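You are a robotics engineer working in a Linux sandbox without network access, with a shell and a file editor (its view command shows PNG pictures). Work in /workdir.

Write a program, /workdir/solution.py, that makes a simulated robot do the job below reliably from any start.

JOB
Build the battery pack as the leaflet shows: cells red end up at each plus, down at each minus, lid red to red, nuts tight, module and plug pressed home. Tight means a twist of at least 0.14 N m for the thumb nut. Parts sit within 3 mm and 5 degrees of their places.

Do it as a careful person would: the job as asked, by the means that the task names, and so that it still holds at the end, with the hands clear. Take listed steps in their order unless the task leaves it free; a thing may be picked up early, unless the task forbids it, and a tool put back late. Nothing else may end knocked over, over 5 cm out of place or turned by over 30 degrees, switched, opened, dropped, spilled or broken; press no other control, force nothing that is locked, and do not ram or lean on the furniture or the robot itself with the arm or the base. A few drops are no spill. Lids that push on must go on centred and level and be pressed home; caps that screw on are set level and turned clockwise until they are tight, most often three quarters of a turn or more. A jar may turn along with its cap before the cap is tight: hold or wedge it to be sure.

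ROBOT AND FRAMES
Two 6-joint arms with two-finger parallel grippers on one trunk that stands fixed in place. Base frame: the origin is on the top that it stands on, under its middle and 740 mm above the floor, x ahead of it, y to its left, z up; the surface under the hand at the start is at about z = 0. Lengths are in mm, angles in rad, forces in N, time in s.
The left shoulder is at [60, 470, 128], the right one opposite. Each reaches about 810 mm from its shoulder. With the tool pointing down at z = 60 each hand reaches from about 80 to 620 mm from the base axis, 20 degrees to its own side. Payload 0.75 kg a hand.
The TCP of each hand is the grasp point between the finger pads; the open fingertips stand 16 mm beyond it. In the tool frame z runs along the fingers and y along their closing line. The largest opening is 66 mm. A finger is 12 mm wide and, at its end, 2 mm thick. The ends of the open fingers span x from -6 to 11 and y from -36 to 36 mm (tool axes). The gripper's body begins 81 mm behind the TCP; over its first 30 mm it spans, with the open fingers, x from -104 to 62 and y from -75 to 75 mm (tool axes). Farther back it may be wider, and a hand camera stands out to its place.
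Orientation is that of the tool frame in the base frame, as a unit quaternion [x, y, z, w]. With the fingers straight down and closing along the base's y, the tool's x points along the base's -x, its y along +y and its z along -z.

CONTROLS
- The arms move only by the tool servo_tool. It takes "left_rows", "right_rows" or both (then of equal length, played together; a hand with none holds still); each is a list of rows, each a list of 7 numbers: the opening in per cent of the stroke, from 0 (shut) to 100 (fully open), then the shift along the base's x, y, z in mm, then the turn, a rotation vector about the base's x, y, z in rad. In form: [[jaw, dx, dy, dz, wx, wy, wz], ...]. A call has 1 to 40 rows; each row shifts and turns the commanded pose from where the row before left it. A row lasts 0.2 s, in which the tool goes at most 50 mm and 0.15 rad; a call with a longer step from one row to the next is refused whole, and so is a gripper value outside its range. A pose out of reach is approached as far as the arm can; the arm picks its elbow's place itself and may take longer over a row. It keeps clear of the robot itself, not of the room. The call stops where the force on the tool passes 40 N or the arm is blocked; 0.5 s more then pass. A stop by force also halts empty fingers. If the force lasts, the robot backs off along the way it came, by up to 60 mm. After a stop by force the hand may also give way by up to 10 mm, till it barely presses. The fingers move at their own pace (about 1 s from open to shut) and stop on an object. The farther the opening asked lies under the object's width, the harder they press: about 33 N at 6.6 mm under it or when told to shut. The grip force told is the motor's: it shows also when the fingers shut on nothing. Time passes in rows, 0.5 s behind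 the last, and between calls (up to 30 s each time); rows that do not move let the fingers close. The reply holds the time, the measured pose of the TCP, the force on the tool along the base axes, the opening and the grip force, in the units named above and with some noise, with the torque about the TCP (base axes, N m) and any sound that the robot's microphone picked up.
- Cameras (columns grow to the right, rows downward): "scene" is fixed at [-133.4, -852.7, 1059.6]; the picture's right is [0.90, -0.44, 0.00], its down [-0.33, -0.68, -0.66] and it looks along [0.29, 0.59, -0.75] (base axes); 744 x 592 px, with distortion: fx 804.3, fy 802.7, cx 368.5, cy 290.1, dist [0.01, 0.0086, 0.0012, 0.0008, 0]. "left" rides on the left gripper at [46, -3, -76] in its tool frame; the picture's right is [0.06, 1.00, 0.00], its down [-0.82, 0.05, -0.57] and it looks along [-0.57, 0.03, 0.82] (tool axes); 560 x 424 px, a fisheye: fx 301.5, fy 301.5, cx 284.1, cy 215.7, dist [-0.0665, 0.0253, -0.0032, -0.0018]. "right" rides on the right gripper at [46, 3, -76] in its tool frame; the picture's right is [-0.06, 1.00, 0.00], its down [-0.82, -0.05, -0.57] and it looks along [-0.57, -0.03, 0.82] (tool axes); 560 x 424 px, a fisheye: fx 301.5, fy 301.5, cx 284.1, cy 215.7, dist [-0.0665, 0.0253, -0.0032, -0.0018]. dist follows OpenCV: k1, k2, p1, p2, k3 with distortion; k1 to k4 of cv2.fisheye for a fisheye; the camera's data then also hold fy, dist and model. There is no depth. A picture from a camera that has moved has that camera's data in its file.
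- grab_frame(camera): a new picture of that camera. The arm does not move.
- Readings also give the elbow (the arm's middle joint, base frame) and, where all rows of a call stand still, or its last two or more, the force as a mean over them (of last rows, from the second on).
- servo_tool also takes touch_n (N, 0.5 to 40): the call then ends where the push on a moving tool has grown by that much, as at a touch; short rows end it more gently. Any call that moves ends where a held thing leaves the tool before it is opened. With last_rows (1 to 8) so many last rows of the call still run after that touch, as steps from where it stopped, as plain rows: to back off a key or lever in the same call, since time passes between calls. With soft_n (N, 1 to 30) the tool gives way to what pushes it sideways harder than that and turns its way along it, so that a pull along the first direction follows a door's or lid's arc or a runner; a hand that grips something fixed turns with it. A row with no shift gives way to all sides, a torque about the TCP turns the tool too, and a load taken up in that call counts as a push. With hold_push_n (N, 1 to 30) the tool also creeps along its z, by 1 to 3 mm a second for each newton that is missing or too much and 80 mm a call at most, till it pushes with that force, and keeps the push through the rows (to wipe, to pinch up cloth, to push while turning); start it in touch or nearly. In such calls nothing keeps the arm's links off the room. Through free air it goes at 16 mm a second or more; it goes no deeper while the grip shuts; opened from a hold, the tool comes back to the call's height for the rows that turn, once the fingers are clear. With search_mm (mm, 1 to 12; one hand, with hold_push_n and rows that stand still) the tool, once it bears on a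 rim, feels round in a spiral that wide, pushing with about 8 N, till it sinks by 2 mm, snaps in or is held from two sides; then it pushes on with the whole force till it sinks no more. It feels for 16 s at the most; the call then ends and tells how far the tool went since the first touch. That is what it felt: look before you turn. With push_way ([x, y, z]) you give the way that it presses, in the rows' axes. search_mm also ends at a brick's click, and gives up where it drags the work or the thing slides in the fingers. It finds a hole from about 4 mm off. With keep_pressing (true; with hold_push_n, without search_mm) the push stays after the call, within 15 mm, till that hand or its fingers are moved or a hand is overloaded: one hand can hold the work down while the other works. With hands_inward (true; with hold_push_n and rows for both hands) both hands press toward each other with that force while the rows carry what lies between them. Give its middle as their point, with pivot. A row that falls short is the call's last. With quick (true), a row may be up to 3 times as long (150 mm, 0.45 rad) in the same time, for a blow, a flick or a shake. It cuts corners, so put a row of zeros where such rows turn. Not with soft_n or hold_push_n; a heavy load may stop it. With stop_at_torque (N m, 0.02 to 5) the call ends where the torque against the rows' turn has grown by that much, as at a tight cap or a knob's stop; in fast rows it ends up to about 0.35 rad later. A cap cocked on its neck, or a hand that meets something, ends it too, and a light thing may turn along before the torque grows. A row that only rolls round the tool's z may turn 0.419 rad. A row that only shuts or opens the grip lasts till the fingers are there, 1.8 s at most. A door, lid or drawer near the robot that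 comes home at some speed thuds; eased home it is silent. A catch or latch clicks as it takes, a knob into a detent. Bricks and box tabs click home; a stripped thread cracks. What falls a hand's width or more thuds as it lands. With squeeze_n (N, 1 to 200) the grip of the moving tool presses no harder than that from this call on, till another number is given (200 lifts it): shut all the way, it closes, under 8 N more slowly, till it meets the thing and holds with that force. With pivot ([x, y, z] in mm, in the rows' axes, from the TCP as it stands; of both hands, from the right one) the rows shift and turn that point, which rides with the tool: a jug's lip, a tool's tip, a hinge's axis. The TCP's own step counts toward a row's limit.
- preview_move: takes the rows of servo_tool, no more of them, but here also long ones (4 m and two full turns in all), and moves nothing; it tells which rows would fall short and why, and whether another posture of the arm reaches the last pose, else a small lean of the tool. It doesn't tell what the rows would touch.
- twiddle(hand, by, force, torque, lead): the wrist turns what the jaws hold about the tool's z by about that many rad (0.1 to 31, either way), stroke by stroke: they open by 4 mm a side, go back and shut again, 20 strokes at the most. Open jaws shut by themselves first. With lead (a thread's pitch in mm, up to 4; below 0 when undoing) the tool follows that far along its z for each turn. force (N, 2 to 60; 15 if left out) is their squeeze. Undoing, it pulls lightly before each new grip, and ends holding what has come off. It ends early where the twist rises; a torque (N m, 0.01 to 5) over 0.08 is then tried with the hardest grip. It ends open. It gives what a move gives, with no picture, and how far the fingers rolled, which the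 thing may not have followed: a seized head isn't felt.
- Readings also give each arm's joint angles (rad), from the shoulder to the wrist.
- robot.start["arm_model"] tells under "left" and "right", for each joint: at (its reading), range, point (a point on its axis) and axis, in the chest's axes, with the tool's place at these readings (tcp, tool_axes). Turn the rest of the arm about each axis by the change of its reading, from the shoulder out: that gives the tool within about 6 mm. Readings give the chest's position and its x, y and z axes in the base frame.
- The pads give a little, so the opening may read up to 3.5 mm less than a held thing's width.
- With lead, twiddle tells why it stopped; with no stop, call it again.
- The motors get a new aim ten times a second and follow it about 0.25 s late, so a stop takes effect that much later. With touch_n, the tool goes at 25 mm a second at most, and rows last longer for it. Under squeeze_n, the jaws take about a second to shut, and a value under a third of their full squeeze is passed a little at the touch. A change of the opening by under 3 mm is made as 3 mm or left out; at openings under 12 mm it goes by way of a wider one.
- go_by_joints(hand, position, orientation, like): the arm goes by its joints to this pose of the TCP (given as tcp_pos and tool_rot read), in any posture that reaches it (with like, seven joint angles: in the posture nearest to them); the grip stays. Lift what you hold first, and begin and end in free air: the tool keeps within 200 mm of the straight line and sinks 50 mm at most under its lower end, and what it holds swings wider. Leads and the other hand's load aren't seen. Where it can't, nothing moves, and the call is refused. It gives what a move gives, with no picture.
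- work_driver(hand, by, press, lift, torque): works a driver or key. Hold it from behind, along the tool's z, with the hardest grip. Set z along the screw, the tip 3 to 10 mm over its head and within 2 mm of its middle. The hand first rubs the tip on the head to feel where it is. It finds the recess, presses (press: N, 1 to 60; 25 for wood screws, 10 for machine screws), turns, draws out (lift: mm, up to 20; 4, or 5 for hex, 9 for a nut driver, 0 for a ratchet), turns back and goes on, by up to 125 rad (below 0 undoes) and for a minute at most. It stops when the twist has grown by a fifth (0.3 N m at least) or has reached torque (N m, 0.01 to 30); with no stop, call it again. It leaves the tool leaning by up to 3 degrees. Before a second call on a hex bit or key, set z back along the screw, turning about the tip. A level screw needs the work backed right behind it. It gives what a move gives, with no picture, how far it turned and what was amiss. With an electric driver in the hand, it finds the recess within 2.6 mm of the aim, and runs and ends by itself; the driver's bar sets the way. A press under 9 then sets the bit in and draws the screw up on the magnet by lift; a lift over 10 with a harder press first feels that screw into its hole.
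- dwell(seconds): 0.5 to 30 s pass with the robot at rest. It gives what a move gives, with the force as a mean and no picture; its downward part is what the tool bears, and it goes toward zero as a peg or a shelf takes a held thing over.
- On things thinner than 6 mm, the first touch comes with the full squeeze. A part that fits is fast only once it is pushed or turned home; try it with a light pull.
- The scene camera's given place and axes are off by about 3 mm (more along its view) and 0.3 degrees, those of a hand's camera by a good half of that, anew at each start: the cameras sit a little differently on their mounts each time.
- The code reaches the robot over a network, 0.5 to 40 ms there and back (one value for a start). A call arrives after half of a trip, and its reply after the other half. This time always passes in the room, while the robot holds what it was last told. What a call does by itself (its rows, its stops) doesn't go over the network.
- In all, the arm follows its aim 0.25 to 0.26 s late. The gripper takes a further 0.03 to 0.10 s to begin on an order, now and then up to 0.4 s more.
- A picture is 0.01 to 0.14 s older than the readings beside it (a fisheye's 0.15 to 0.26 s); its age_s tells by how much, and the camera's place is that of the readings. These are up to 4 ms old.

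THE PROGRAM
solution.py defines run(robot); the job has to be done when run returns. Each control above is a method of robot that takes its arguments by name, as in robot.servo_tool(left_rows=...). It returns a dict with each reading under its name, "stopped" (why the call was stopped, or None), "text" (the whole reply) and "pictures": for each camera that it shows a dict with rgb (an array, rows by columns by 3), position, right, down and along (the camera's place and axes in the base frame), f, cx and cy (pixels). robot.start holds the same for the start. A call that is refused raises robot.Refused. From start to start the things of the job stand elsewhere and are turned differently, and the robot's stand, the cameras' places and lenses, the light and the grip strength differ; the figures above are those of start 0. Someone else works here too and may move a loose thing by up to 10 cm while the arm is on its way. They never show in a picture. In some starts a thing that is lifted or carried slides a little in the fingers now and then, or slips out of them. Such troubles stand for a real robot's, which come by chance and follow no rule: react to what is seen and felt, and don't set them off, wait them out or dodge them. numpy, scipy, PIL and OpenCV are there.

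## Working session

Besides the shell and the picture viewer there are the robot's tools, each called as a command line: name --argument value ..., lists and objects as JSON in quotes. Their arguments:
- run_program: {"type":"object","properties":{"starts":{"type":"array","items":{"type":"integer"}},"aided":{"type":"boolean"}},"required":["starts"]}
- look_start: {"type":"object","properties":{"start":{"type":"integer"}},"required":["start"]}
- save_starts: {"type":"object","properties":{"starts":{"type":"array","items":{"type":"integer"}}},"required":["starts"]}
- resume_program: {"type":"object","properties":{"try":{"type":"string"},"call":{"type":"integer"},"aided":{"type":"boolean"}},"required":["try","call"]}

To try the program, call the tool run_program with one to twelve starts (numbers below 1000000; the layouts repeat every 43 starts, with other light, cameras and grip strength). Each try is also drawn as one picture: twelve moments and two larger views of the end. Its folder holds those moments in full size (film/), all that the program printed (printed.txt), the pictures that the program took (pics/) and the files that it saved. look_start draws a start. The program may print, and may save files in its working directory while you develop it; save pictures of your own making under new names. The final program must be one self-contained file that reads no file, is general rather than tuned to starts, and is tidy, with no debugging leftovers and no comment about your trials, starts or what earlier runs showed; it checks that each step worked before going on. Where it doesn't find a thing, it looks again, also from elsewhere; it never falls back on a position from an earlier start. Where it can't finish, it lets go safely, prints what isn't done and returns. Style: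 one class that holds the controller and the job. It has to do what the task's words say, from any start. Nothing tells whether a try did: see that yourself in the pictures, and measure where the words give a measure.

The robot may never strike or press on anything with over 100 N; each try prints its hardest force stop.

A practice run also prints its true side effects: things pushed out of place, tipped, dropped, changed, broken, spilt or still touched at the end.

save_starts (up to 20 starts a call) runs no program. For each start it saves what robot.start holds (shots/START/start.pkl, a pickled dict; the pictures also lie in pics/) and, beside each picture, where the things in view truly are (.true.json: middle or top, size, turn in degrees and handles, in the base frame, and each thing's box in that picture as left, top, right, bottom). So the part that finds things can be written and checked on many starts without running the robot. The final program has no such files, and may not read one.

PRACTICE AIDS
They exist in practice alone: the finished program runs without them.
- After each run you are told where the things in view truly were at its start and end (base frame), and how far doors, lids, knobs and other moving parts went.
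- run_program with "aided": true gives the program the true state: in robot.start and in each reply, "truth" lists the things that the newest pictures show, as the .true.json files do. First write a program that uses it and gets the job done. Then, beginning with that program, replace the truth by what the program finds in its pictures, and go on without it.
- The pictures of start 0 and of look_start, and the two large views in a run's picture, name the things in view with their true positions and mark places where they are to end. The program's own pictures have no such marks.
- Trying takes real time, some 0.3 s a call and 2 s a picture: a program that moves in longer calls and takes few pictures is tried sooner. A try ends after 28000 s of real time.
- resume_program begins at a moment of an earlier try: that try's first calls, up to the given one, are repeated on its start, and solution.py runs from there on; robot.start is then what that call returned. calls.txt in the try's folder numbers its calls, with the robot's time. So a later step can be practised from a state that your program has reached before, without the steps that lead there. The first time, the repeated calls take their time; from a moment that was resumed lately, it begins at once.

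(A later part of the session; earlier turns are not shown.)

run_program --starts '[0,1,3,4,5,6,7,10]' --aided true

```text
start 0: the program ran to its end; ended at 14 s after 5 calls; force stops 0; side effects: none; picture: runs/030_start0/film.png
truly, at the start (base frame, mm): cell cradle middle [189.0, -118.0, 45.0], turned -142.0 degrees; teal cell middle [322.0, 80.0, 38.0], turned -102.0 degrees; teal cell middle [291.0, 126.0, 38.0], turned -52.0 degrees; teal cell middle [275.0, 51.0, 38.0], turned -2.0 degrees; teal cell middle [283.0, 88.0, 38.0], turned 48.0 degrees; teal cell middle [416.0, 187.0, 9.0], turned 7.0 degrees; teal cell middle [314.0, 43.0, 38.0], turned 148.0 degrees; yellow cell spacer middle [152.0, -316.0, 6.0], turned 172.0 degrees; contact lid middle [302.0, -353.0, 10.0], turned -79.0 degrees; thumb nut middle [352.0, -140.0, 8.0], turned -102.0 degrees; thumb nut middle [327.0, -214.0, 8.0], turned 97.0 degrees; blue protection module middle [121.0, 251.0, 9.0], turned -33.0 degrees; orange link plug middle [393.0, -369.0, 6.0], turned -44.0 degrees; cell stand middle [303.0, 84.0, 10.0], turned -102.0 degrees; battery pack leaflet middle [558.0, -91.0, 133.0], turned -84.0 degrees
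truly, at the end (base frame, mm): cell cradle middle [189.0, -118.0, 45.0], turned -142.0 degrees; teal cell middle [322.0, 80.0, 38.0], turned -102.0 degrees; teal cell middle [291.0, 126.0, 38.0], turned -52.0 degrees; teal cell middle [275.0, 51.0, 38.0], turned -2.0 degrees; teal cell middle [283.0, 88.0, 38.0], turned 48.0 degrees; teal cell middle [416.0, 187.0, 9.0], turned 7.0 degrees; teal cell middle [314.0, 43.0, 38.0], turned 148.0 degrees; yellow cell spacer middle [152.0, -316.0, 6.0], turned 172.0 degrees; contact lid middle [302.0, -353.0, 10.0], turned -79.0 degrees; thumb nut middle [352.0, -140.0, 8.0], turned -102.0 degrees; thumb nut middle [327.0, -214.0, 8.0], turned 97.0 degrees; blue protection module middle [121.0, 251.0, 9.0], turned -33.0 degrees; orange link plug middle [393.0, -369.0, 6.0], turned -44.0 degrees; cell stand middle [303.0, 84.0, 10.0], turned -102.0 degrees

AttributeError: type object 'PackBuilder' has no attribute 'leaflet'

0 setbacks; real 6 s

start 1: the program ran to its end; ended at 13 s after 5 calls; force stops 0; side effects: none; picture: runs/030_start1/film.png
truly, at the start (base frame, mm): cell cradle middle [200.0, -100.0, 45.0], turned -177.0 degrees; teal cell middle [258.0, 29.0, 38.0], turned -125.0 degrees; teal cell middle [248.0, 83.0, 38.0], turned -75.0 degrees; teal cell middle [204.0, 21.0, 38.0], turned -25.0 degrees; teal cell middle [226.0, 52.0, 38.0], turned 25.0 degrees; teal cell middle [204.0, 166.0, 9.0], turned 87.0 degrees; teal cell middle [236.0, -2.0, 38.0], turned 125.0 degrees; yellow cell spacer middle [85.0, -253.0, 6.0], turned -137.0 degrees; contact lid middle [265.0, -348.0, 10.0], turned -114.0 degrees; thumb nut middle [368.0, -69.0, 8.0], turned 21.0 degrees;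 thumb nut middle [381.0, -160.0, 8.0], turned 61.0 degrees; blue protection module middle [94.0, 305.0, 9.0], turned -17.0 degrees; orange link plug middle [357.0, -276.0, 6.0], turned 13.0 degrees; cell stand middle [242.0, 40.0, 10.0], turned -125.0 degrees; battery pack leaflet middle [549.0, -175.0, 133.0], turned -95.0 degrees
truly, at the end (base frame, mm): cell cradle middle [200.0, -100.0, 45.0], turned -177.0 degrees; teal cell middle [258.0, 29.0, 38.0], turned -125.0 degrees; teal cell middle [248.0, 83.0, 38.0], turned -75.0 degrees; teal cell middle [204.0, 21.0, 38.0], turned -25.0 degrees; teal cell middle [226.0, 52.0, 38.0], turned 25.0 degrees; teal cell middle [204.0, 166.0, 9.0], turned 87.0 degrees; teal cell middle [236.0, -2.0, 38.0], turned 125.0 degrees; yellow cell spacer middle [85.0, -253.0, 6.0], turned -137.0 degrees; contact lid middle [265.0, -348.0, 10.0], turned -114.0 degrees; thumb nut middle [368.0, -69.0, 8.0], turned 21.0 degrees; thumb nut middle [381.0, -160.0, 8.0], turned 61.0 degrees; blue protection module middle [94.0, 305.0, 9.0], turned -17.0 degrees; orange link plug middle [357.0, -276.0, 6.0], turned 13.0 degrees; battery pack leaflet middle [549.0, -175.0, 133.0], turned -95.0 degrees

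AttributeError: type object 'PackBuilder' has no attribute 'leaflet'

0 setbacks; real 6 s

start 3: the program ran to its end; ended at 13 s after 5 calls; force stops 0; side effects: none; picture: runs/030_start3/film.png
truly, at the start (base frame, mm): cell cradle middle [184.0, -7.0, 45.0], turned -169.0 degrees; teal cell middle [97.0, 120.0, 38.0], turned -130.0 degrees; teal cell middle [90.0, 175.0, 38.0], turned -80.0 degrees; teal cell middle [66.0, 146.0, 38.0], turned 20.0 degrees; teal cell middle [196.0, 341.0, 9.0], turned -158.0 degrees; teal cell middle [72.0, 91.0, 38.0], turned 120.0 degrees; yellow cell spacer middle [28.0, -227.0, 6.0], turned 96.0 degrees; contact lid middle [191.0, -201.0, 10.0], turned -95.0 degrees; thumb nut middle [261.0, -185.0, 8.0], turned 4.0 degrees; thumb nut middle [289.0, -118.0, 8.0], turned -99.0 degrees; blue protection module middle [267.0, 276.0, 9.0], turned -169.0 degrees; orange link plug middle [240.0, -114.0, 6.0], turned -4.0 degrees; battery pack leaflet middle [480.0, 143.0, 133.0], turned -100.0 degrees; cell stand middle [81.0, 133.0, 10.0], turned -130.0 degrees
truly, at the end (base frame, mm): cell cradle middle [184.0, -7.0, 45.0], turned -169.0 degrees; teal cell middle [97.0, 120.0, 38.0], turned -130.0 degrees; teal cell middle [90.0, 175.0, 38.0], turned -80.0 degrees; teal cell middle [66.0, 146.0, 38.0], turned 20.0 degrees; teal cell middle [196.0, 341.0, 9.0], turned -158.0 degrees; teal cell middle [72.0, 91.0, 38.0], turned 120.0 degrees; yellow cell spacer middle [28.0, -227.0, 6.0], turned 96.0 degrees; contact lid middle [191.0, -201.0, 10.0], turned -95.0 degrees; thumb nut middle [261.0, -185.0, 8.0], turned 4.0 degrees; thumb nut middle [289.0, -118.0, 8.0], turned -99.0 degrees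; blue protection module middle [267.0, 276.0, 9.0], turned -169.0 degrees; orange link plug middle [240.0, -114.0, 6.0], turned -4.0 degrees; battery pack leaflet middle [480.0, 143.0, 133.0], turned -100.0 degrees

AttributeError: type object 'PackBuilder' has no attribute 'leaflet'

0 setbacks; real 5 s

start 4: the program ran to its end; ended at 15 s after 5 calls; force stops 0; side effects: none; picture: runs/030_start4/film.png
truly, at the start (base frame, mm): cell cradle middle [246.0, 34.0, 45.0], turned -90.0 degrees; teal cell middle [184.0, 251.0, 38.0], turned -65.0 degrees; teal cell middle [131.0, 268.0, 38.0], turned -15.0 degrees; teal cell middle [164.0, 200.0, 38.0], turned 35.0 degrees; teal cell middle [148.0, 234.0, 38.0], turned 85.0 degrees; teal cell middle [289.0, 329.0, 9.0], turned 11.0 degrees; teal cell middle [200.0, 217.0, 38.0], turned -175.0 degrees; yellow cell spacer middle [119.0, -115.0, 6.0], turned -44.0 degrees; contact lid middle [282.0, -250.0, 10.0], turned -81.0 degrees; thumb nut middle [324.0, -80.0, 8.0], turned 117.0 degrees; thumb nut middle [340.0, -219.0, 8.0], turned -103.0 degrees; blue protection module middle [287.0, 454.0, 9.0], turned 109.0 degrees; orange link plug middle [464.0, -217.0, 6.0], turned -162.0 degrees; battery pack leaflet middle [550.0, 44.0, 133.0], turned -94.0 degrees; cell stand middle [166.0, 243.0, 10.0], turned -65.0 degrees
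truly, at the end (base frame, mm): cell cradle middle [246.0, 34.0, 45.0], turned -90.0 degrees; teal cell middle [184.0, 251.0, 38.0], turned -65.0 degrees; teal cell middle [131.0, 268.0, 38.0], turned -15.0 degrees; teal cell middle [164.0, 200.0, 38.0], turned 35.0 degrees; teal cell middle [148.0, 234.0, 38.0], turned 85.0 degrees; teal cell middle [289.0, 329.0, 9.0], turned 11.0 degrees; teal cell middle [200.0, 217.0, 38.0], turned -175.0 degrees; yellow cell spacer middle [119.0, -115.0, 6.0], turned -44.0 degrees; contact lid middle [282.0, -250.0, 10.0], turned -81.0 degrees; thumb nut middle [324.0, -80.0, 8.0], turned 117.0 degrees; thumb nut middle [340.0, -219.0, 8.0], turned -103.0 degrees; blue protection module middle [287.0, 454.0, 9.0], turned 109.0 degrees; orange link plug middle [464.0, -217.0, 6.0], turned -162.0 degrees; cell stand middle [166.0, 243.0, 10.0], turned -65.0 degrees

AttributeError: type object 'PackBuilder' has no attribute 'leaflet'

0 setbacks; real 6 s

start 5: the program ran to its end; ended at 13 s after 5 calls; force stops 0; side effects: none; picture: runs/030_start5/film.png
truly, at the start (base frame, mm): cell cradle middle [229.0, -11.0, 45.0], turned 39.0 degrees; teal cell middle [177.0, 232.0, 38.0], turned -105.0 degrees; teal cell middle [149.0, 279.0, 38.0], turned -55.0 degrees; teal cell middle [246.0, 163.0, 9.0], turned 73.0 degrees; teal cell middle [139.0, 242.0, 38.0], turned 45.0 degrees; teal cell middle [187.0, 268.0, 38.0], turned 95.0 degrees; teal cell middle [167.0, 195.0, 38.0], turned 145.0 degrees; yellow cell spacer middle [27.0, -161.0, 6.0], turned -92.0 degrees; contact lid middle [293.0, -288.0, 10.0], turned -50.0 degrees; thumb nut middle [399.0, -74.0, 8.0], turned -21.0 degrees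; thumb nut middle [408.0, -133.0, 8.0], turned -155.0 degrees; blue protection module middle [326.0, 205.0, 9.0], turned -46.0 degrees; orange link plug middle [426.0, -282.0, 6.0], turned 143.0 degrees; battery pack leaflet middle [552.0, 9.0, 133.0], turned -86.0 degrees; cell stand middle [158.0, 237.0, 10.0], turned -105.0 degrees
truly, at the end (base frame, mm): cell cradle middle [229.0, -11.0, 45.0], turned 39.0 degrees; teal cell middle [177.0, 232.0, 38.0], turned -105.0 degrees; teal cell middle [149.0, 279.0, 38.0], turned -55.0 degrees; teal cell middle [246.0, 163.0, 9.0], turned 73.0 degrees; teal cell middle [139.0, 242.0, 38.0], turned 45.0 degrees; teal cell middle [187.0, 268.0, 38.0], turned 95.0 degrees; teal cell middle [167.0, 195.0, 38.0], turned 145.0 degrees; yellow cell spacer middle [27.0, -161.0, 6.0], turned -92.0 degrees; contact lid middle [293.0, -288.0, 10.0], turned -50.0 degrees; thumb nut middle [399.0, -74.0, 8.0], turned -21.0 degrees; thumb nut middle [408.0, -133.0, 8.0], turned -155.0 degrees; blue protection module middle [326.0, 205.0, 9.0], turned -46.0 degrees; orange link plug middle [426.0, -282.0, 6.0], turned 143.0 degrees; cell stand middle [158.0, 237.0, 10.0], turned -105.0 degrees

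AttributeError: type object 'PackBuilder' has no attribute 'leaflet'

0 setbacks; real 6 s

start 6: the program ran to its end; ended at 14 s after 5 calls; force stops 0; side effects: none; picture: runs/030_start6/film.png
truly, at the start (base frame, mm): cell cradle middle [175.0, -32.0, 45.0], turned 36.0 degrees; teal cell middle [183.0, 227.0, 38.0], turned -61.0 degrees; teal cell middle [130.0, 241.0, 38.0], turned -11.0 degrees; teal cell middle [166.0, 175.0, 38.0], turned 39.0 degrees; teal cell middle [148.0, 208.0, 38.0], turned 89.0 degrees; teal cell middle [314.0, 200.0, 9.0], turned -22.0 degrees; teal cell middle [201.0, 194.0, 38.0], turned -171.0 degrees; yellow cell spacer middle [75.0, -234.0, 6.0], turned -88.0 degrees; contact lid middle [274.0, -249.0, 10.0], turned -103.0 degrees; thumb nut middle [322.0, -89.0, 8.0], turned 83.0 degrees; thumb nut middle [351.0, -261.0, 8.0], turned 27.0 degrees; blue protection module middle [314.0, 397.0, 9.0], turned -98.0 degrees; orange link plug middle [462.0, -280.0, 6.0], turned 48.0 degrees; battery pack leaflet middle [507.0, 24.0, 133.0], turned -94.0 degrees; cell stand middle [166.0, 218.0, 10.0], turned -61.0 degrees
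truly, at the end (base frame, mm): cell cradle middle [175.0, -32.0, 45.0], turned 36.0 degrees; teal cell middle [183.0, 227.0, 38.0], turned -61.0 degrees; teal cell middle [130.0, 241.0, 38.0], turned -11.0 degrees; teal cell middle [166.0, 175.0, 38.0], turned 39.0 degrees; teal cell middle [148.0, 208.0, 38.0], turned 89.0 degrees; teal cell middle [314.0, 200.0, 9.0], turned -22.0 degrees; teal cell middle [201.0, 194.0, 38.0], turned -171.0 degrees; yellow cell spacer middle [75.0, -234.0, 6.0], turned -88.0 degrees; contact lid middle [274.0, -249.0, 10.0], turned -103.0 degrees; thumb nut middle [322.0, -89.0, 8.0], turned 83.0 degrees; thumb nut middle [351.0, -261.0, 8.0], turned 27.0 degrees; blue protection module middle [314.0, 397.0, 9.0], turned -98.0 degrees; cell stand middle [166.0, 218.0, 10.0], turned -61.0 degrees

AttributeError: type object 'PackBuilder' has no attribute 'leaflet'

0 setbacks; real 5 s

start 7: the program ran to its end; ended at 15 s after 6 calls; force stops 0; side effects: none; picture: runs/030_start7/film.png
truly, at the start (base frame, mm): cell cradle middle [241.0, 64.0, 45.0], turned 63.0 degrees; teal cell middle [331.0, 300.0, 9.0], turned 168.0 degrees; teal cell middle [221.0, 322.0, 38.0], turned -44.0 degrees; teal cell middle [216.0, 246.0, 38.0], turned 6.0 degrees; teal cell middle [219.0, 284.0, 38.0], turned 56.0 degrees; teal cell middle [261.0, 319.0, 38.0], turned 106.0 degrees; teal cell middle [256.0, 243.0, 38.0], turned 156.0 degrees; yellow cell spacer middle [120.0, -54.0, 6.0], turned 92.0 degrees; contact lid middle [223.0, -165.0, 10.0], turned -108.0 degrees; thumb nut middle [344.0, -61.0, 8.0], turned -90.0 degrees; thumb nut middle [419.0, -108.0, 8.0], turned -54.0 degrees; blue protection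 module middle [287.0, 465.0, 9.0], turned -44.0 degrees; orange link plug middle [427.0, -158.0, 6.0], turned -31.0 degrees; battery pack leaflet middle [495.0, 144.0, 133.0], turned -86.0 degrees; cell stand middle [239.0, 283.0, 10.0], turned -94.0 degrees
truly, at the end (base frame, mm): cell cradle middle [241.0, 64.0, 45.0], turned 63.0 degrees; teal cell middle [331.0, 300.0, 9.0], turned 168.0 degrees; teal cell middle [221.0, 322.0, 38.0], turned -44.0 degrees; teal cell middle [216.0, 246.0, 38.0], turned 6.0 degrees; teal cell middle [219.0, 284.0, 38.0], turned 56.0 degrees; teal cell middle [261.0, 319.0, 38.0], turned 106.0 degrees; teal cell middle [256.0, 243.0, 38.0], turned 156.0 degrees; yellow cell spacer middle [120.0, -54.0, 6.0], turned 92.0 degrees; contact lid middle [223.0, -165.0, 10.0], turned -108.0 degrees; thumb nut middle [344.0, -61.0, 8.0], turned -90.0 degrees; thumb nut middle [419.0, -108.0, 8.0], turned -54.0 degrees; blue protection module middle [287.0, 465.0, 9.0], turned -44.0 degrees; orange link plug middle [427.0, -158.0, 6.0], turned -31.0 degrees; cell stand middle [239.0, 283.0, 10.0], turned -94.0 degrees; battery pack leaflet middle [495.0, 144.0, 133.0], turned -86.0 degrees

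AttributeError: type object 'PackBuilder' has no attribute 'leaflet'

0 setbacks; real 6 s

start 10: the program ran to its end; ended at 16 s after 5 calls; force stops 0; side effects: none; picture: runs/030_start10/film.png
truly, at the start (base frame, mm): cell cradle middle [442.0, 349.0, 45.0], turned -53.0 degrees; teal cell middle [163.0, 184.0, 38.0], turned -91.0 degrees; teal cell middle [124.0, 223.0, 38.0], turned -41.0 degrees; teal cell middle [122.0, 147.0, 38.0], turned 9.0 degrees; teal cell middle [123.0, 185.0, 38.0], turned 59.0 degrees; teal cell middle [164.0, 222.0, 38.0], turned 109.0 degrees; teal cell middle [162.0, 146.0, 38.0], turned 159.0 degrees; yellow cell spacer middle [232.0, -4.0, 6.0], turned -128.0 degrees; contact lid middle [220.0, -249.0, 10.0], turned -113.0 degrees; thumb nut middle [324.0, -118.0, 8.0], turned 17.0 degrees; thumb nut middle [326.0, -221.0, 8.0], turned 154.0 degrees; blue protection module middle [305.0, 366.0, 9.0], turned 19.0 degrees; orange link plug middle [364.0, -309.0, 6.0], turned 126.0 degrees; battery pack leaflet middle [528.0, -28.0, 133.0], turned -95.0 degrees; cell stand middle [143.0, 185.0, 10.0], turned -91.0 degrees
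truly, at the end (base frame, mm): cell cradle middle [442.0, 349.0, 45.0], turned -53.0 degrees; teal cell middle [163.0, 184.0, 38.0], turned -91.0 degrees; teal cell middle [124.0, 223.0, 38.0], turned -41.0 degrees; teal cell middle [122.0, 147.0, 38.0], turned 9.0 degrees; teal cell middle [123.0, 185.0, 38.0], turned 59.0 degrees; teal cell middle [164.0, 222.0, 38.0], turned 109.0 degrees; teal cell middle [162.0, 146.0, 38.0], turned 159.0 degrees; yellow cell spacer middle [232.0, -4.0, 6.0], turned -128.0 degrees; contact lid middle [220.0, -249.0, 10.0], turned -113.0 degrees; thumb nut middle [324.0, -118.0, 8.0], turned 17.0 degrees; thumb nut middle [326.0, -221.0, 8.0], turned 154.0 degrees; blue protection module middle [305.0, 366.0, 9.0], turned 19.0 degrees; orange link plug middle [364.0, -309.0, 6.0], turned 126.0 degrees; cell stand middle [143.0, 185.0, 10.0], turned -91.0 degrees

AttributeError: type object 'PackBuilder' has no attribute 'leaflet'

0 setbacks; real 7 s
```

```bash
cd /workdir/dev; ls; ls src; wc -l src/*; cat hooks.py; cat build.sh; cat y1.py
```

```text
a3.py
a6.py
a7.py
a8.py
a9.py
b1.py
b2.py
b3.py
b4.py
b5.py
b6.py
ba.py
ba6.pkl
base.py
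build.sh
c1.py
c2.py
cal21.pkl
cal28.pkl
cal35.pkl
cal4.pkl
cl.py
d1.pkl
d1.py
d2.py
d3.py
d4.py
draw.py
e1.py
e2.py
e3.py
e4.py
ed.py
edg.py
f1.py
fake.py
fitshape.py
hooks.py
k1.py
k2.py
k3.py
kin.py
lib.py
m1.png
m2.png
m3.png
mont.py
nuts.py
pal.pkl
pal.py
pal2.npy
pal2.py
plot.py
pv.py
pz.py
rect.py
refit.py
rel.py
shapes.py
show.py
sm.py
src
v0.py
v1.py
x1.py
x2.py
x3.py
x4.py
x5.py
x6.py
x7.py
x8.py
x9.py
xs.py
y1.py
y2.py
10_geometry.py
20_parts.py
30_vision.py
35_detect.py
40_arm.py
45_grasps.py
50_state.py
55_motion.py
60_plan.py
65_find.py
70_skills.py
  107 src/10_geometry.py
  118 src/20_parts.py
  263 src/30_vision.py
  180 src/35_detect.py
   89 src/40_arm.py
   52 src/45_grasps.py
  253 src/50_state.py
  109 src/55_motion.py
  147 src/60_plan.py
  160 src/65_find.py
  282 src/70_skills.py
 1760 total


# ================= development hooks
import pickle, time, sys, os, traceback
np.set_printoptions(precision=2, suppress=True, linewidth=200)
TRUE_KIND={'cell cradle':'cradle','teal cell':'cell','yellow cell spacer':'spacer','contact lid':'lid','thumb nut':'nut','blue protection module':'module','orange link plug':'plug','cell stand':'stand'}
class Tap:
    def __init__(s,robot): s.r=robot; s.start=robot.start; s.Refused=robot.Refused; s.n=0; s.log=[]; s.truth=robot.start.get('truth'); s.f=open('log.txt','w'); s.t0=time.time()
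    def say(s,*a):
        print(s.n,*a,file=s.f,flush=True)
    def __getattr__(s,name):
        def f(**k):
            r=getattr(s.r,name)(**k); s.n+=1; s.last=r
            if r.get('truth'): s.truth=r['truth']
            s.log.append((s.n,name,k,{a:b for a,b in r.items() if a!='pictures'}))
            if r.get('stopped') or 'heard' in r.get('text','') or name not in('servo_tool','grab_frame'):
                s.say('!',name,[l for l in r['text'].split('\n') if not l.startswith(('left','right','chest','clock','stop'))],r.get('stopped'))
            return r
        return f
def true_pose(t):
    k=TRUE_KIND[t['name']];R=turn([0,0,np.radians(t['yaw'])])@turn([np.radians(t['tilt']),0,0]);c=np.array(t['centre'],float)
    if k=='cell': c[2]=np.mean(t['foot_top_z']);return pose(c,R)
    if k=='plug': return pose(c-R[:,2]*16,R)
    return pose([c[0],c[1],t['foot_top_z'][0]],R)
def traced(name,show):
    def f(s,*a,**k):
        r=getattr(PackBuilder,name)(s,*a,**k);t=show(s,r,*a)
        if t is not None: s.say(' ',name,*t)
        return r
    return f
def pn(s,p): return '%s%d'%(p.kind[:2],s.parts.index(p))
def vs_truth(s,p):
    c=apply(s.where(p),p.shape.middle);t=[np.array(t['centre'])-c for t in s.robot.truth or [] if TRUE_KIND.get(t['name'])==p.kind]
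    return min(t,key=length).round(0) if t else None
def state(s,h): return ['F',h.force.round(0),'w',h.opening]
def nudged(s,r,h,point,place,*a): return [(apply(s.where(h),point)-place).round(1),*state(s,h)]
class Dev(PackBuilder):
    def say(s,*a): s.robot.say(*a)
    def dump(s):
        return pickle.dumps(({k:v for k,v in s.__dict__.items() if k!='robot'},s.robot.n))
    def keep(s,tag):
        open(f'ck_{s.robot.n}.pkl','wb').write(s.dump());s.say('== checkpoint',tag)
    def picture(s,hand):
        v=super().picture(hand);open(f'pre_{s.robot.n}.pkl','wb').write(s.dump());return v
    def refine(s,view):
        t=time.time();c=view.camera.copy();super().refine(view);d=untwist(inverse(c)@view.camera)
        s.say('   fit',view.hand.name[0],'%.1fmm %.2fdeg'%(length(d[:3]),np.degrees(length(d[3:]))),' '.join('%s:%.2f'%(pn(s,p),p.match) for p in s.known() if p.match),'%.1fs'%(time.time()-t))
        open(f'post_{s.robot.n}.pkl','wb').write(s.dump())
    def advance(s,step):
        s.keep(step.name);super().advance(step)
    def recover(s):
        e=str(sys.exc_info()[1]);s.say('SETBACK',e);SB.append(e)
        if len(SB)>3 and len(set(SB[-4:]))==1: raise Impasse('repeated: '+e)
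        super().recover()
    spot=traced('spot',lambda s,r,v,p:[v.hand.name[0],pn(s,p),r,'%.2f'%SCORE[0],*([s.where(p)[:3,3].round(0),vs_truth(s,p)] if r else [])])
    count_cells=traced('count_cells',lambda s,r,v:[[(pn(s,c),int(round(c.local[2,2]))) for c in s.known('cell') if c.parent is s.stand]])
    seen=traced('seen',lambda s,r,v,p:[pn(s,p),'%.2f %.2f %d'%(p.match or 0,*agreement(v,s.scene(),s.known().index(p))),*([] if r else ['NOT' if r is False else 'hidden',vs_truth(s,p)])])
    choose=traced('choose',lambda s,l,st:l and [pn(s,l.part),l.hand.name,l.grasp.tool[2,2].round(2),'%.2f'%l.cost,'direct' if l.seat is st.seat else l.seat.local[:3,3]])
    nudge=traced('nudge',nudged)
    set_jaw=traced('set_jaw',lambda s,r,h,o:state(s,h) if o==0 else None)
    release=traced('release',lambda s,r,l:[pn(s,l.part),untwist(inverse(l.seat.local)@l.part.local)*[1,1,1,57,57,57]])
    roll=traced('roll',lambda s,r,h,j,a,*x:['%.2f T %.2f'%(a,r),*state(s,h),[(t['centre'][2],t['yaw']) for t in s.robot.truth or [] if 'nut' in t['name'] and t['centre'][2]>50]])
    press=traced('press',lambda s,r,l:[r,np.round(s.misfit(l),1),s.snaps])
    lower=traced('lower',lambda s,r,l,*a:[r,np.round(s.misfit(l),1)])
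    find_leaflet=traced('leaflet',lambda s,r,v:[apply(s.fixtures[-1][1],(0,0,149)).round(),np.degrees(untwist(s.fixtures[-1][1]@inverse(LEAFLET_LEAN))[5]).round(),[(t['centre'],t['yaw']) for t in s.robot.start.get('truth',[]) if 'leaf' in t['name']],s.cradle.local is not None and vs_truth(s,s.cradle)])
    def pushing(s,h,j,point,force):
        if force>7 or force==0: s.say('   push',force,apply(s.where(h),point),*state(s,h))
        return super().pushing(h,j,point,force)
SB=[];real_print=print
def print(*a,**k):
    if not a or str(a[0])!='Setback:': real_print(*a,**k)
SCORE=[0];_detect=detect
def detect(*a):
    r=_detect(*a);SCORE[0]=r[0];return r
class Loader(pickle.Unpickler):
    def find_class(s,m,n): return Record if n=='Record' else super().find_class(m,n)
def load(f): return Loader(open(f,'rb')).load()
def revive(f):
    b=Dev.__new__(Dev);d,n=load(f);b.__dict__.update(d)
    for p in b.parts: p.shape=SHAPES[p.kind]
    for h in b.hands:
        pass
    return b,n
def run(robot):
    import __main__
    sys.modules.setdefault(Record.__module__,__main__)
    if not hasattr(sys.modules[Record.__module__],'Record'): sys.modules[Record.__module__].Record=Record
    tap=Tap(robot)
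    try:
        if RESUME:
            b,tap.n=revive(RESUME);b.robot=tap;tap.last=robot.start
            if type(robot).__name__=='Fake': robot.T={h.name:pose(h.shoulder)@chain(h.joints)[-1] for h in b.hands}
        else: b=Dev(tap)
        experiment(b)
    except Exception:
        tap.say(traceback.format_exc());print(traceback.format_exc()[-70:])
    pickle.dump(tap.log,open('calls.pkl','wb'));print(len(SB),'setbacks; real %.0f s'%(time.time()-tap.t0))
#!/bin/bash
# build.sh experiment.py [resume-file]
cd /workdir/dev
cat src/*.py > lib.py
if [ "$1" = final ]; then cp lib.py ../solution.py; exit; fi
cat hooks.py >> lib.py
( cat lib.py; echo "RESUME='$2'"; cat $1 ) > ../solution.py
python -m py_compile ../solution.py
def experiment(b):
    if RESUME: b.take_stock=lambda:None
    b.build()
```

```bash
cd /workdir/dev; cat src/10_geometry* src/20_parts*
```

```text
"""Builds the battery pack with two soft arms and their hand cameras.

The parts are found by colour and then followed by their edges. One Kalman filter holds the places of all parts and
the errors of both arms, so every picture also calibrates the arm that took it. Lengths are in mm, angles in rad.
"""
from functools import reduce
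from types import SimpleNamespace

import cv2
import numpy as np
from scipy.linalg import block_diag
from scipy.spatial.transform import Rotation

X, Y, Z = np.eye(3)


class Record(SimpleNamespace):
    """Named fields; two records are the same only if they are one."""
    __eq__, __ne__, __hash__ = object.__eq__, object.__ne__, object.__hash__


# ---------------------------------------------------------------- poses and lenses

def turn(vector):
    return cv2.Rodrigues(np.asarray(vector, float))[0]


def pose(position=(0, 0, 0), axes=np.eye(3)):
    result = np.eye(4)
    result[:3, :3], result[:3, 3] = axes, position
    return result


def spin(axis, angle):
    return pose(axes=turn(axis * angle))


def inverse(t):
    return pose(-t[:3, :3].T @ t[:3, 3], t[:3, :3].T)


def apply(t, points):
    return np.asarray(points, float) @ t[:3, :3].T + t[:3, 3]


def raised(t, height):
    result = t.copy()
    result[..., 2, 3] += height
    return result


def twist(v):
    return pose(v[:3], turn(v[3:]))


def untwist(t):
    return np.r_[t[:3, 3], Rotation.from_matrix(t[:3, :3]).as_rotvec()]


def adjoint(t):
    """Carries a small shift and turn from a frame into that frame's parent."""
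    axes = t[:3, :3]
    return np.block([[axes, np.cross(t[:3, 3], axes.T).T], [np.zeros((3, 3)), axes]])


def length(v):
    return np.linalg.norm(v, axis=-1)


def unit(v):
    return v / np.maximum(length(v), 1e-12)[..., None]


def lens_of(picture):
    """Every lens is taken as a fisheye; for an ordinary one, the series of the tangent gives the coefficients."""
    k = picture.get("dist", [0] * 5)
    if len(k) != 4:
        k = (1 / 3 + k[0], 2 / 15 + k[0] + k[1], 17 / 315, 62 / 2835)
    return Record(f=np.array([picture["f"], picture.get("fy", picture["f"])]),
                  centre=np.array([picture["cx"], picture["cy"]]), k=np.asarray(k, float))


def camera_pose(picture):
    axes = np.column_stack([picture[name] for name in ("right", "down", "along")])
    return pose(picture["position"], Rotation.from_matrix(axes).as_matrix())


def fisheye_gain(lens, angle):
    s = np.minimum(angle * angle, 1.96)
    return 1 + s * (lens.k[0] + s * (lens.k[1] + s * (lens.k[2] + s * lens.k[3])))


def project(lens, points):
    """Pixels of points given in the camera's frame."""
    radius = np.maximum(np.hypot(points[..., 0], points[..., 1]), 1e-9)
    angle = np.arctan2(radius, points[..., 2])
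    return points[..., :2] * (angle * fisheye_gain(lens, angle) / radius)[..., None] * lens.f + lens.centre


def rays(lens, pixels):
    """Unit rays through pixels, in the camera's frame."""
    flat = (np.asarray(pixels, float) - lens.centre) / lens.f
    angle = radius = np.maximum(length(flat), 1e-9)
    for _ in range(5):
        angle = radius / fisheye_gain(lens, angle)
    return np.concatenate([flat * (np.sin(angle) / radius)[..., None], np.cos(angle)[..., None]], -1)


# ---------------------------------------------------------------- the parts

TABLE, STEEL, BLACK, RED, WHITE, YELLOW, GREEN, TEAL, BRASS, ORANGE, BLUE, GREY, DARK, PIT, ANY = range(15)
SOCKETS = (np.arange(6) - 2.5) * 22.15
STUDS = (-79.1, 79.1)
STAND_HOLES = [(x, y) for x in (-38, 0, 38) for y in (-20, 20)]
PLATE_TOP, BLOCK_TOP, STAND_TOP, POST_TOP, STUD_TOP = 5.1, 23.1, 20, 62.7, 91
CELL_HALF, SPACER_HEIGHT, LID_HEIGHT, HEADER_TOP = 32.5, 12, 10.3, 19
MODULE_X, PLUG_X, CELL_IN_CRADLE, CELL_IN_STAND = -22, 36, 43, 37.7


def box(colour, x, y, z):
    return [0, colour, *[(a + b) / 2 for a, b in (x, y, z)], *[abs(b - a) / 2 for a, b in (x, y, z)]]


def disc(colour, x, y, radius, z):
    return [1, colour, x, y, (z[0] + z[1]) / 2, radius, radius, abs(z[1] - z[0]) / 2]


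def span(width, middle=0.0):
    return middle - width / 2, middle + width / 2


def paint(z, layer=1):
    return z + 0.02 * (layer - 1), z + 0.02 * layer


def make_shape(solids, step=1.25):
    """A part made of boxes and upright cylinders, with points along all its edges."""
    def along(half):
        count = max(1, int(2 * half / step))
        return (2 * np.arange(count) + 1) / count - 1

    solids, rows = np.array(solids, float), []
    for i, (is_round, colour, *_, hx, hy, hz) in enumerate(solids):
        levels, heights = (1,) if hz < 0.1 else (1, -1), along(hz) if hz > 1 else ()
        if is_round:
            rows += [(i, 0, np.cos(a), np.sin(a), z, -np.sin(a), np.cos(a), 0)
                     for z in levels for a in np.pi * along(np.pi * hx)]
            rows += [(i, side, 0, 0, z, 0, 0, 1) for side in (1, -1) for z in heights]
        elif colour != ANY:
            for side in (1, -1):
                rows += [(i, 0, t, side, z, 1, 0, 0) for z in levels for t in along(hx)]
                rows += [(i, 0, side, t, z, 0, 1, 0) for z in levels for t in along(hy)]
                rows += [(i, 0, side, y, t, 0, 0, 1) for y in (1, -1) for t in heights]
    rows, centre, half = np.reshape(rows, (-1, 8)), solids[:, 2:5], solids[:, 5:8]
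    low, high = (centre - half).min(0), (centre + half).max(0)
    return Record(round=solids[:, 0] > 0, colour=solids[:, 1].astype(int), centre=centre, half=half, step=step,
                  own=rows[:, 0].astype(int), side=rows[:, 1], at=rows[:, 2:5], tangent=rows[:, 5:8],
                  low=low, high=high, middle=(low + high) / 2, radius=length(high - low) / 2)


def cradle_solids():
    solids = [box(STEEL, span(196), span(72), (0, PLATE_TOP)),
              box(BLACK, span(137.3), span(30.4), (PLATE_TOP, BLOCK_TOP)),
              box(RED, span(9.5, -93.35), span(60.8), paint(PLATE_TOP))]
    for i, x in enumerate(SOCKETS):
        solids += [disc(PIT, x, 0, 10.4, paint(BLOCK_TOP)),
                   box(DARK if i % 2 else RED, span(16.3, x), span(16.2, -25.2), paint(PLATE_TOP)),
                   box(WHITE, span(11, x), span(2.7, -25.2), paint(PLATE_TOP, 2))]
        if i % 2 == 0:
            solids += [box(WHITE, span(2.7, x), span(11, -25.2), paint(PLATE_TOP, 2))]
    for x in STUDS:
        solids += [disc(STEEL, x, 0, 5.1, (PLATE_TOP, POST_TOP)), disc(STEEL, x, 0, 2.4, (POST_TOP, STUD_TOP))]
    return solids


def lid_solids():
    solids = [box(WHITE, span(174), span(30), (0, LID_HEIGHT)), box(GREEN, span(134.1), span(27.6), paint(LID_HEIGHT))]
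    solids += [box(RED, (-87.02, -68.1), (7.4 * side, 15.02 * side), (0, LID_HEIGHT + 0.02)) for side in (1, -1)]
    solids += [box(RED, (-87.04, -86.6), span(30.06), (0, LID_HEIGHT - 0.02))]
    solids += [disc(DARK, x, 0, 3.6, paint(LID_HEIGHT)) for x in STUDS]
    for x, y, long, wide in ((MODULE_X, 8.5, 36.4, 9.4), (MODULE_X, -8.5, 24.5, 9.2), (PLUG_X, 0, 18.2, 11.7)):
        solids += [box(BLACK, span(long, x), span(wide, y), (LID_HEIGHT + 0.02, HEADER_TOP)),
                   box(PIT, span(long - 3, x), span(wide - 3, y), paint(HEADER_TOP))]
    return solids


SHAPES = {kind: make_shape(solids) for kind, solids in dict(
    cradle=cradle_solids(),
    stand=[box(GREY, span(116), span(80), (0, STAND_TOP))]
    + [disc(DARK, x, y, 9.9, paint(STAND_TOP)) for x, y in STAND_HOLES],
    cell=[disc(TEAL, 0, 0, 9, span(2 * CELL_HALF)), disc(RED, 0, 0, 9.03, (25.2, 30.8)),
          disc(RED, 0, 0, 8, paint(CELL_HALF)), disc(STEEL, 0, 0, 3.4, paint(CELL_HALF, 2)),
          disc(STEEL, 0, 0, 6.9, (-CELL_HALF - 0.25, -CELL_HALF))],
    spacer=[box(YELLOW, span(174), span(30), (0, SPACER_HEIGHT))]
    + [disc(ANY, x, 0, 10.2, paint(SPACER_HEIGHT)) for x in SOCKETS]
    + [disc(ANY, x, 0, 3.6, paint(SPACER_HEIGHT)) for x in STUDS],
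    lid=lid_solids(),
    nut=[disc(BRASS, 0, 0, 9.85, (6.9, 16)), disc(BRASS, 0, 0, 6.7, (0, 6.9)), disc(ANY, 0, 0, 2.6, paint(16))],
    module=[box(BLUE, span(46), span(26), (8.1, 9.3)), box(STEEL, span(29.4, -5), span(12.5), (9.3, 18.2)),
            box(BLACK, span(7.2, 16.2), span(5.1), (9.3, 10.5)), box(BLACK, span(32.4), span(4.5, 8.5), (0, 8.1)),
            box(BLACK, span(20.5), span(4.5, -8.5), (0, 8.1))],
    plug=[box(ORANGE, span(18.6), span(11.4), (8.1, 22.5)), box(ORANGE, span(14), span(7.1), (0, 8.1)),
          box(ANY, span(12), span(3), (22.5, 32))]).items()}


def gaps(shape, points):
    """Signed distance from points, given in the part's frame, to the part."""
    nearest = np.full(points.shape[:-1], np.inf)
    for is_round, centre, half in zip(shape.round, shape.centre, shape.half):
        if half[2] > 0.2:
            out = abs(points - centre) - half
            if is_round:
                out[..., 0], out[..., 1] = length(points[..., :2] - centre[:2]) - half[0], -np.inf
            nearest = np.minimum(nearest, length(np.maximum(out, 0)) + np.minimum(out.max(-1), 0))
    return nearest



def gaps_to(scene, points):
    return np.min([gaps(shape, apply(inverse(where), points)) for shape, where in scene], axis=0)


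def corners_of(shape):
    """The corners of a part's box, and the points half way between them."""
    return np.stack(np.meshgrid(*np.linspace(shape.low, shape.high, 3).T), -1).reshape(-1, 3)
```

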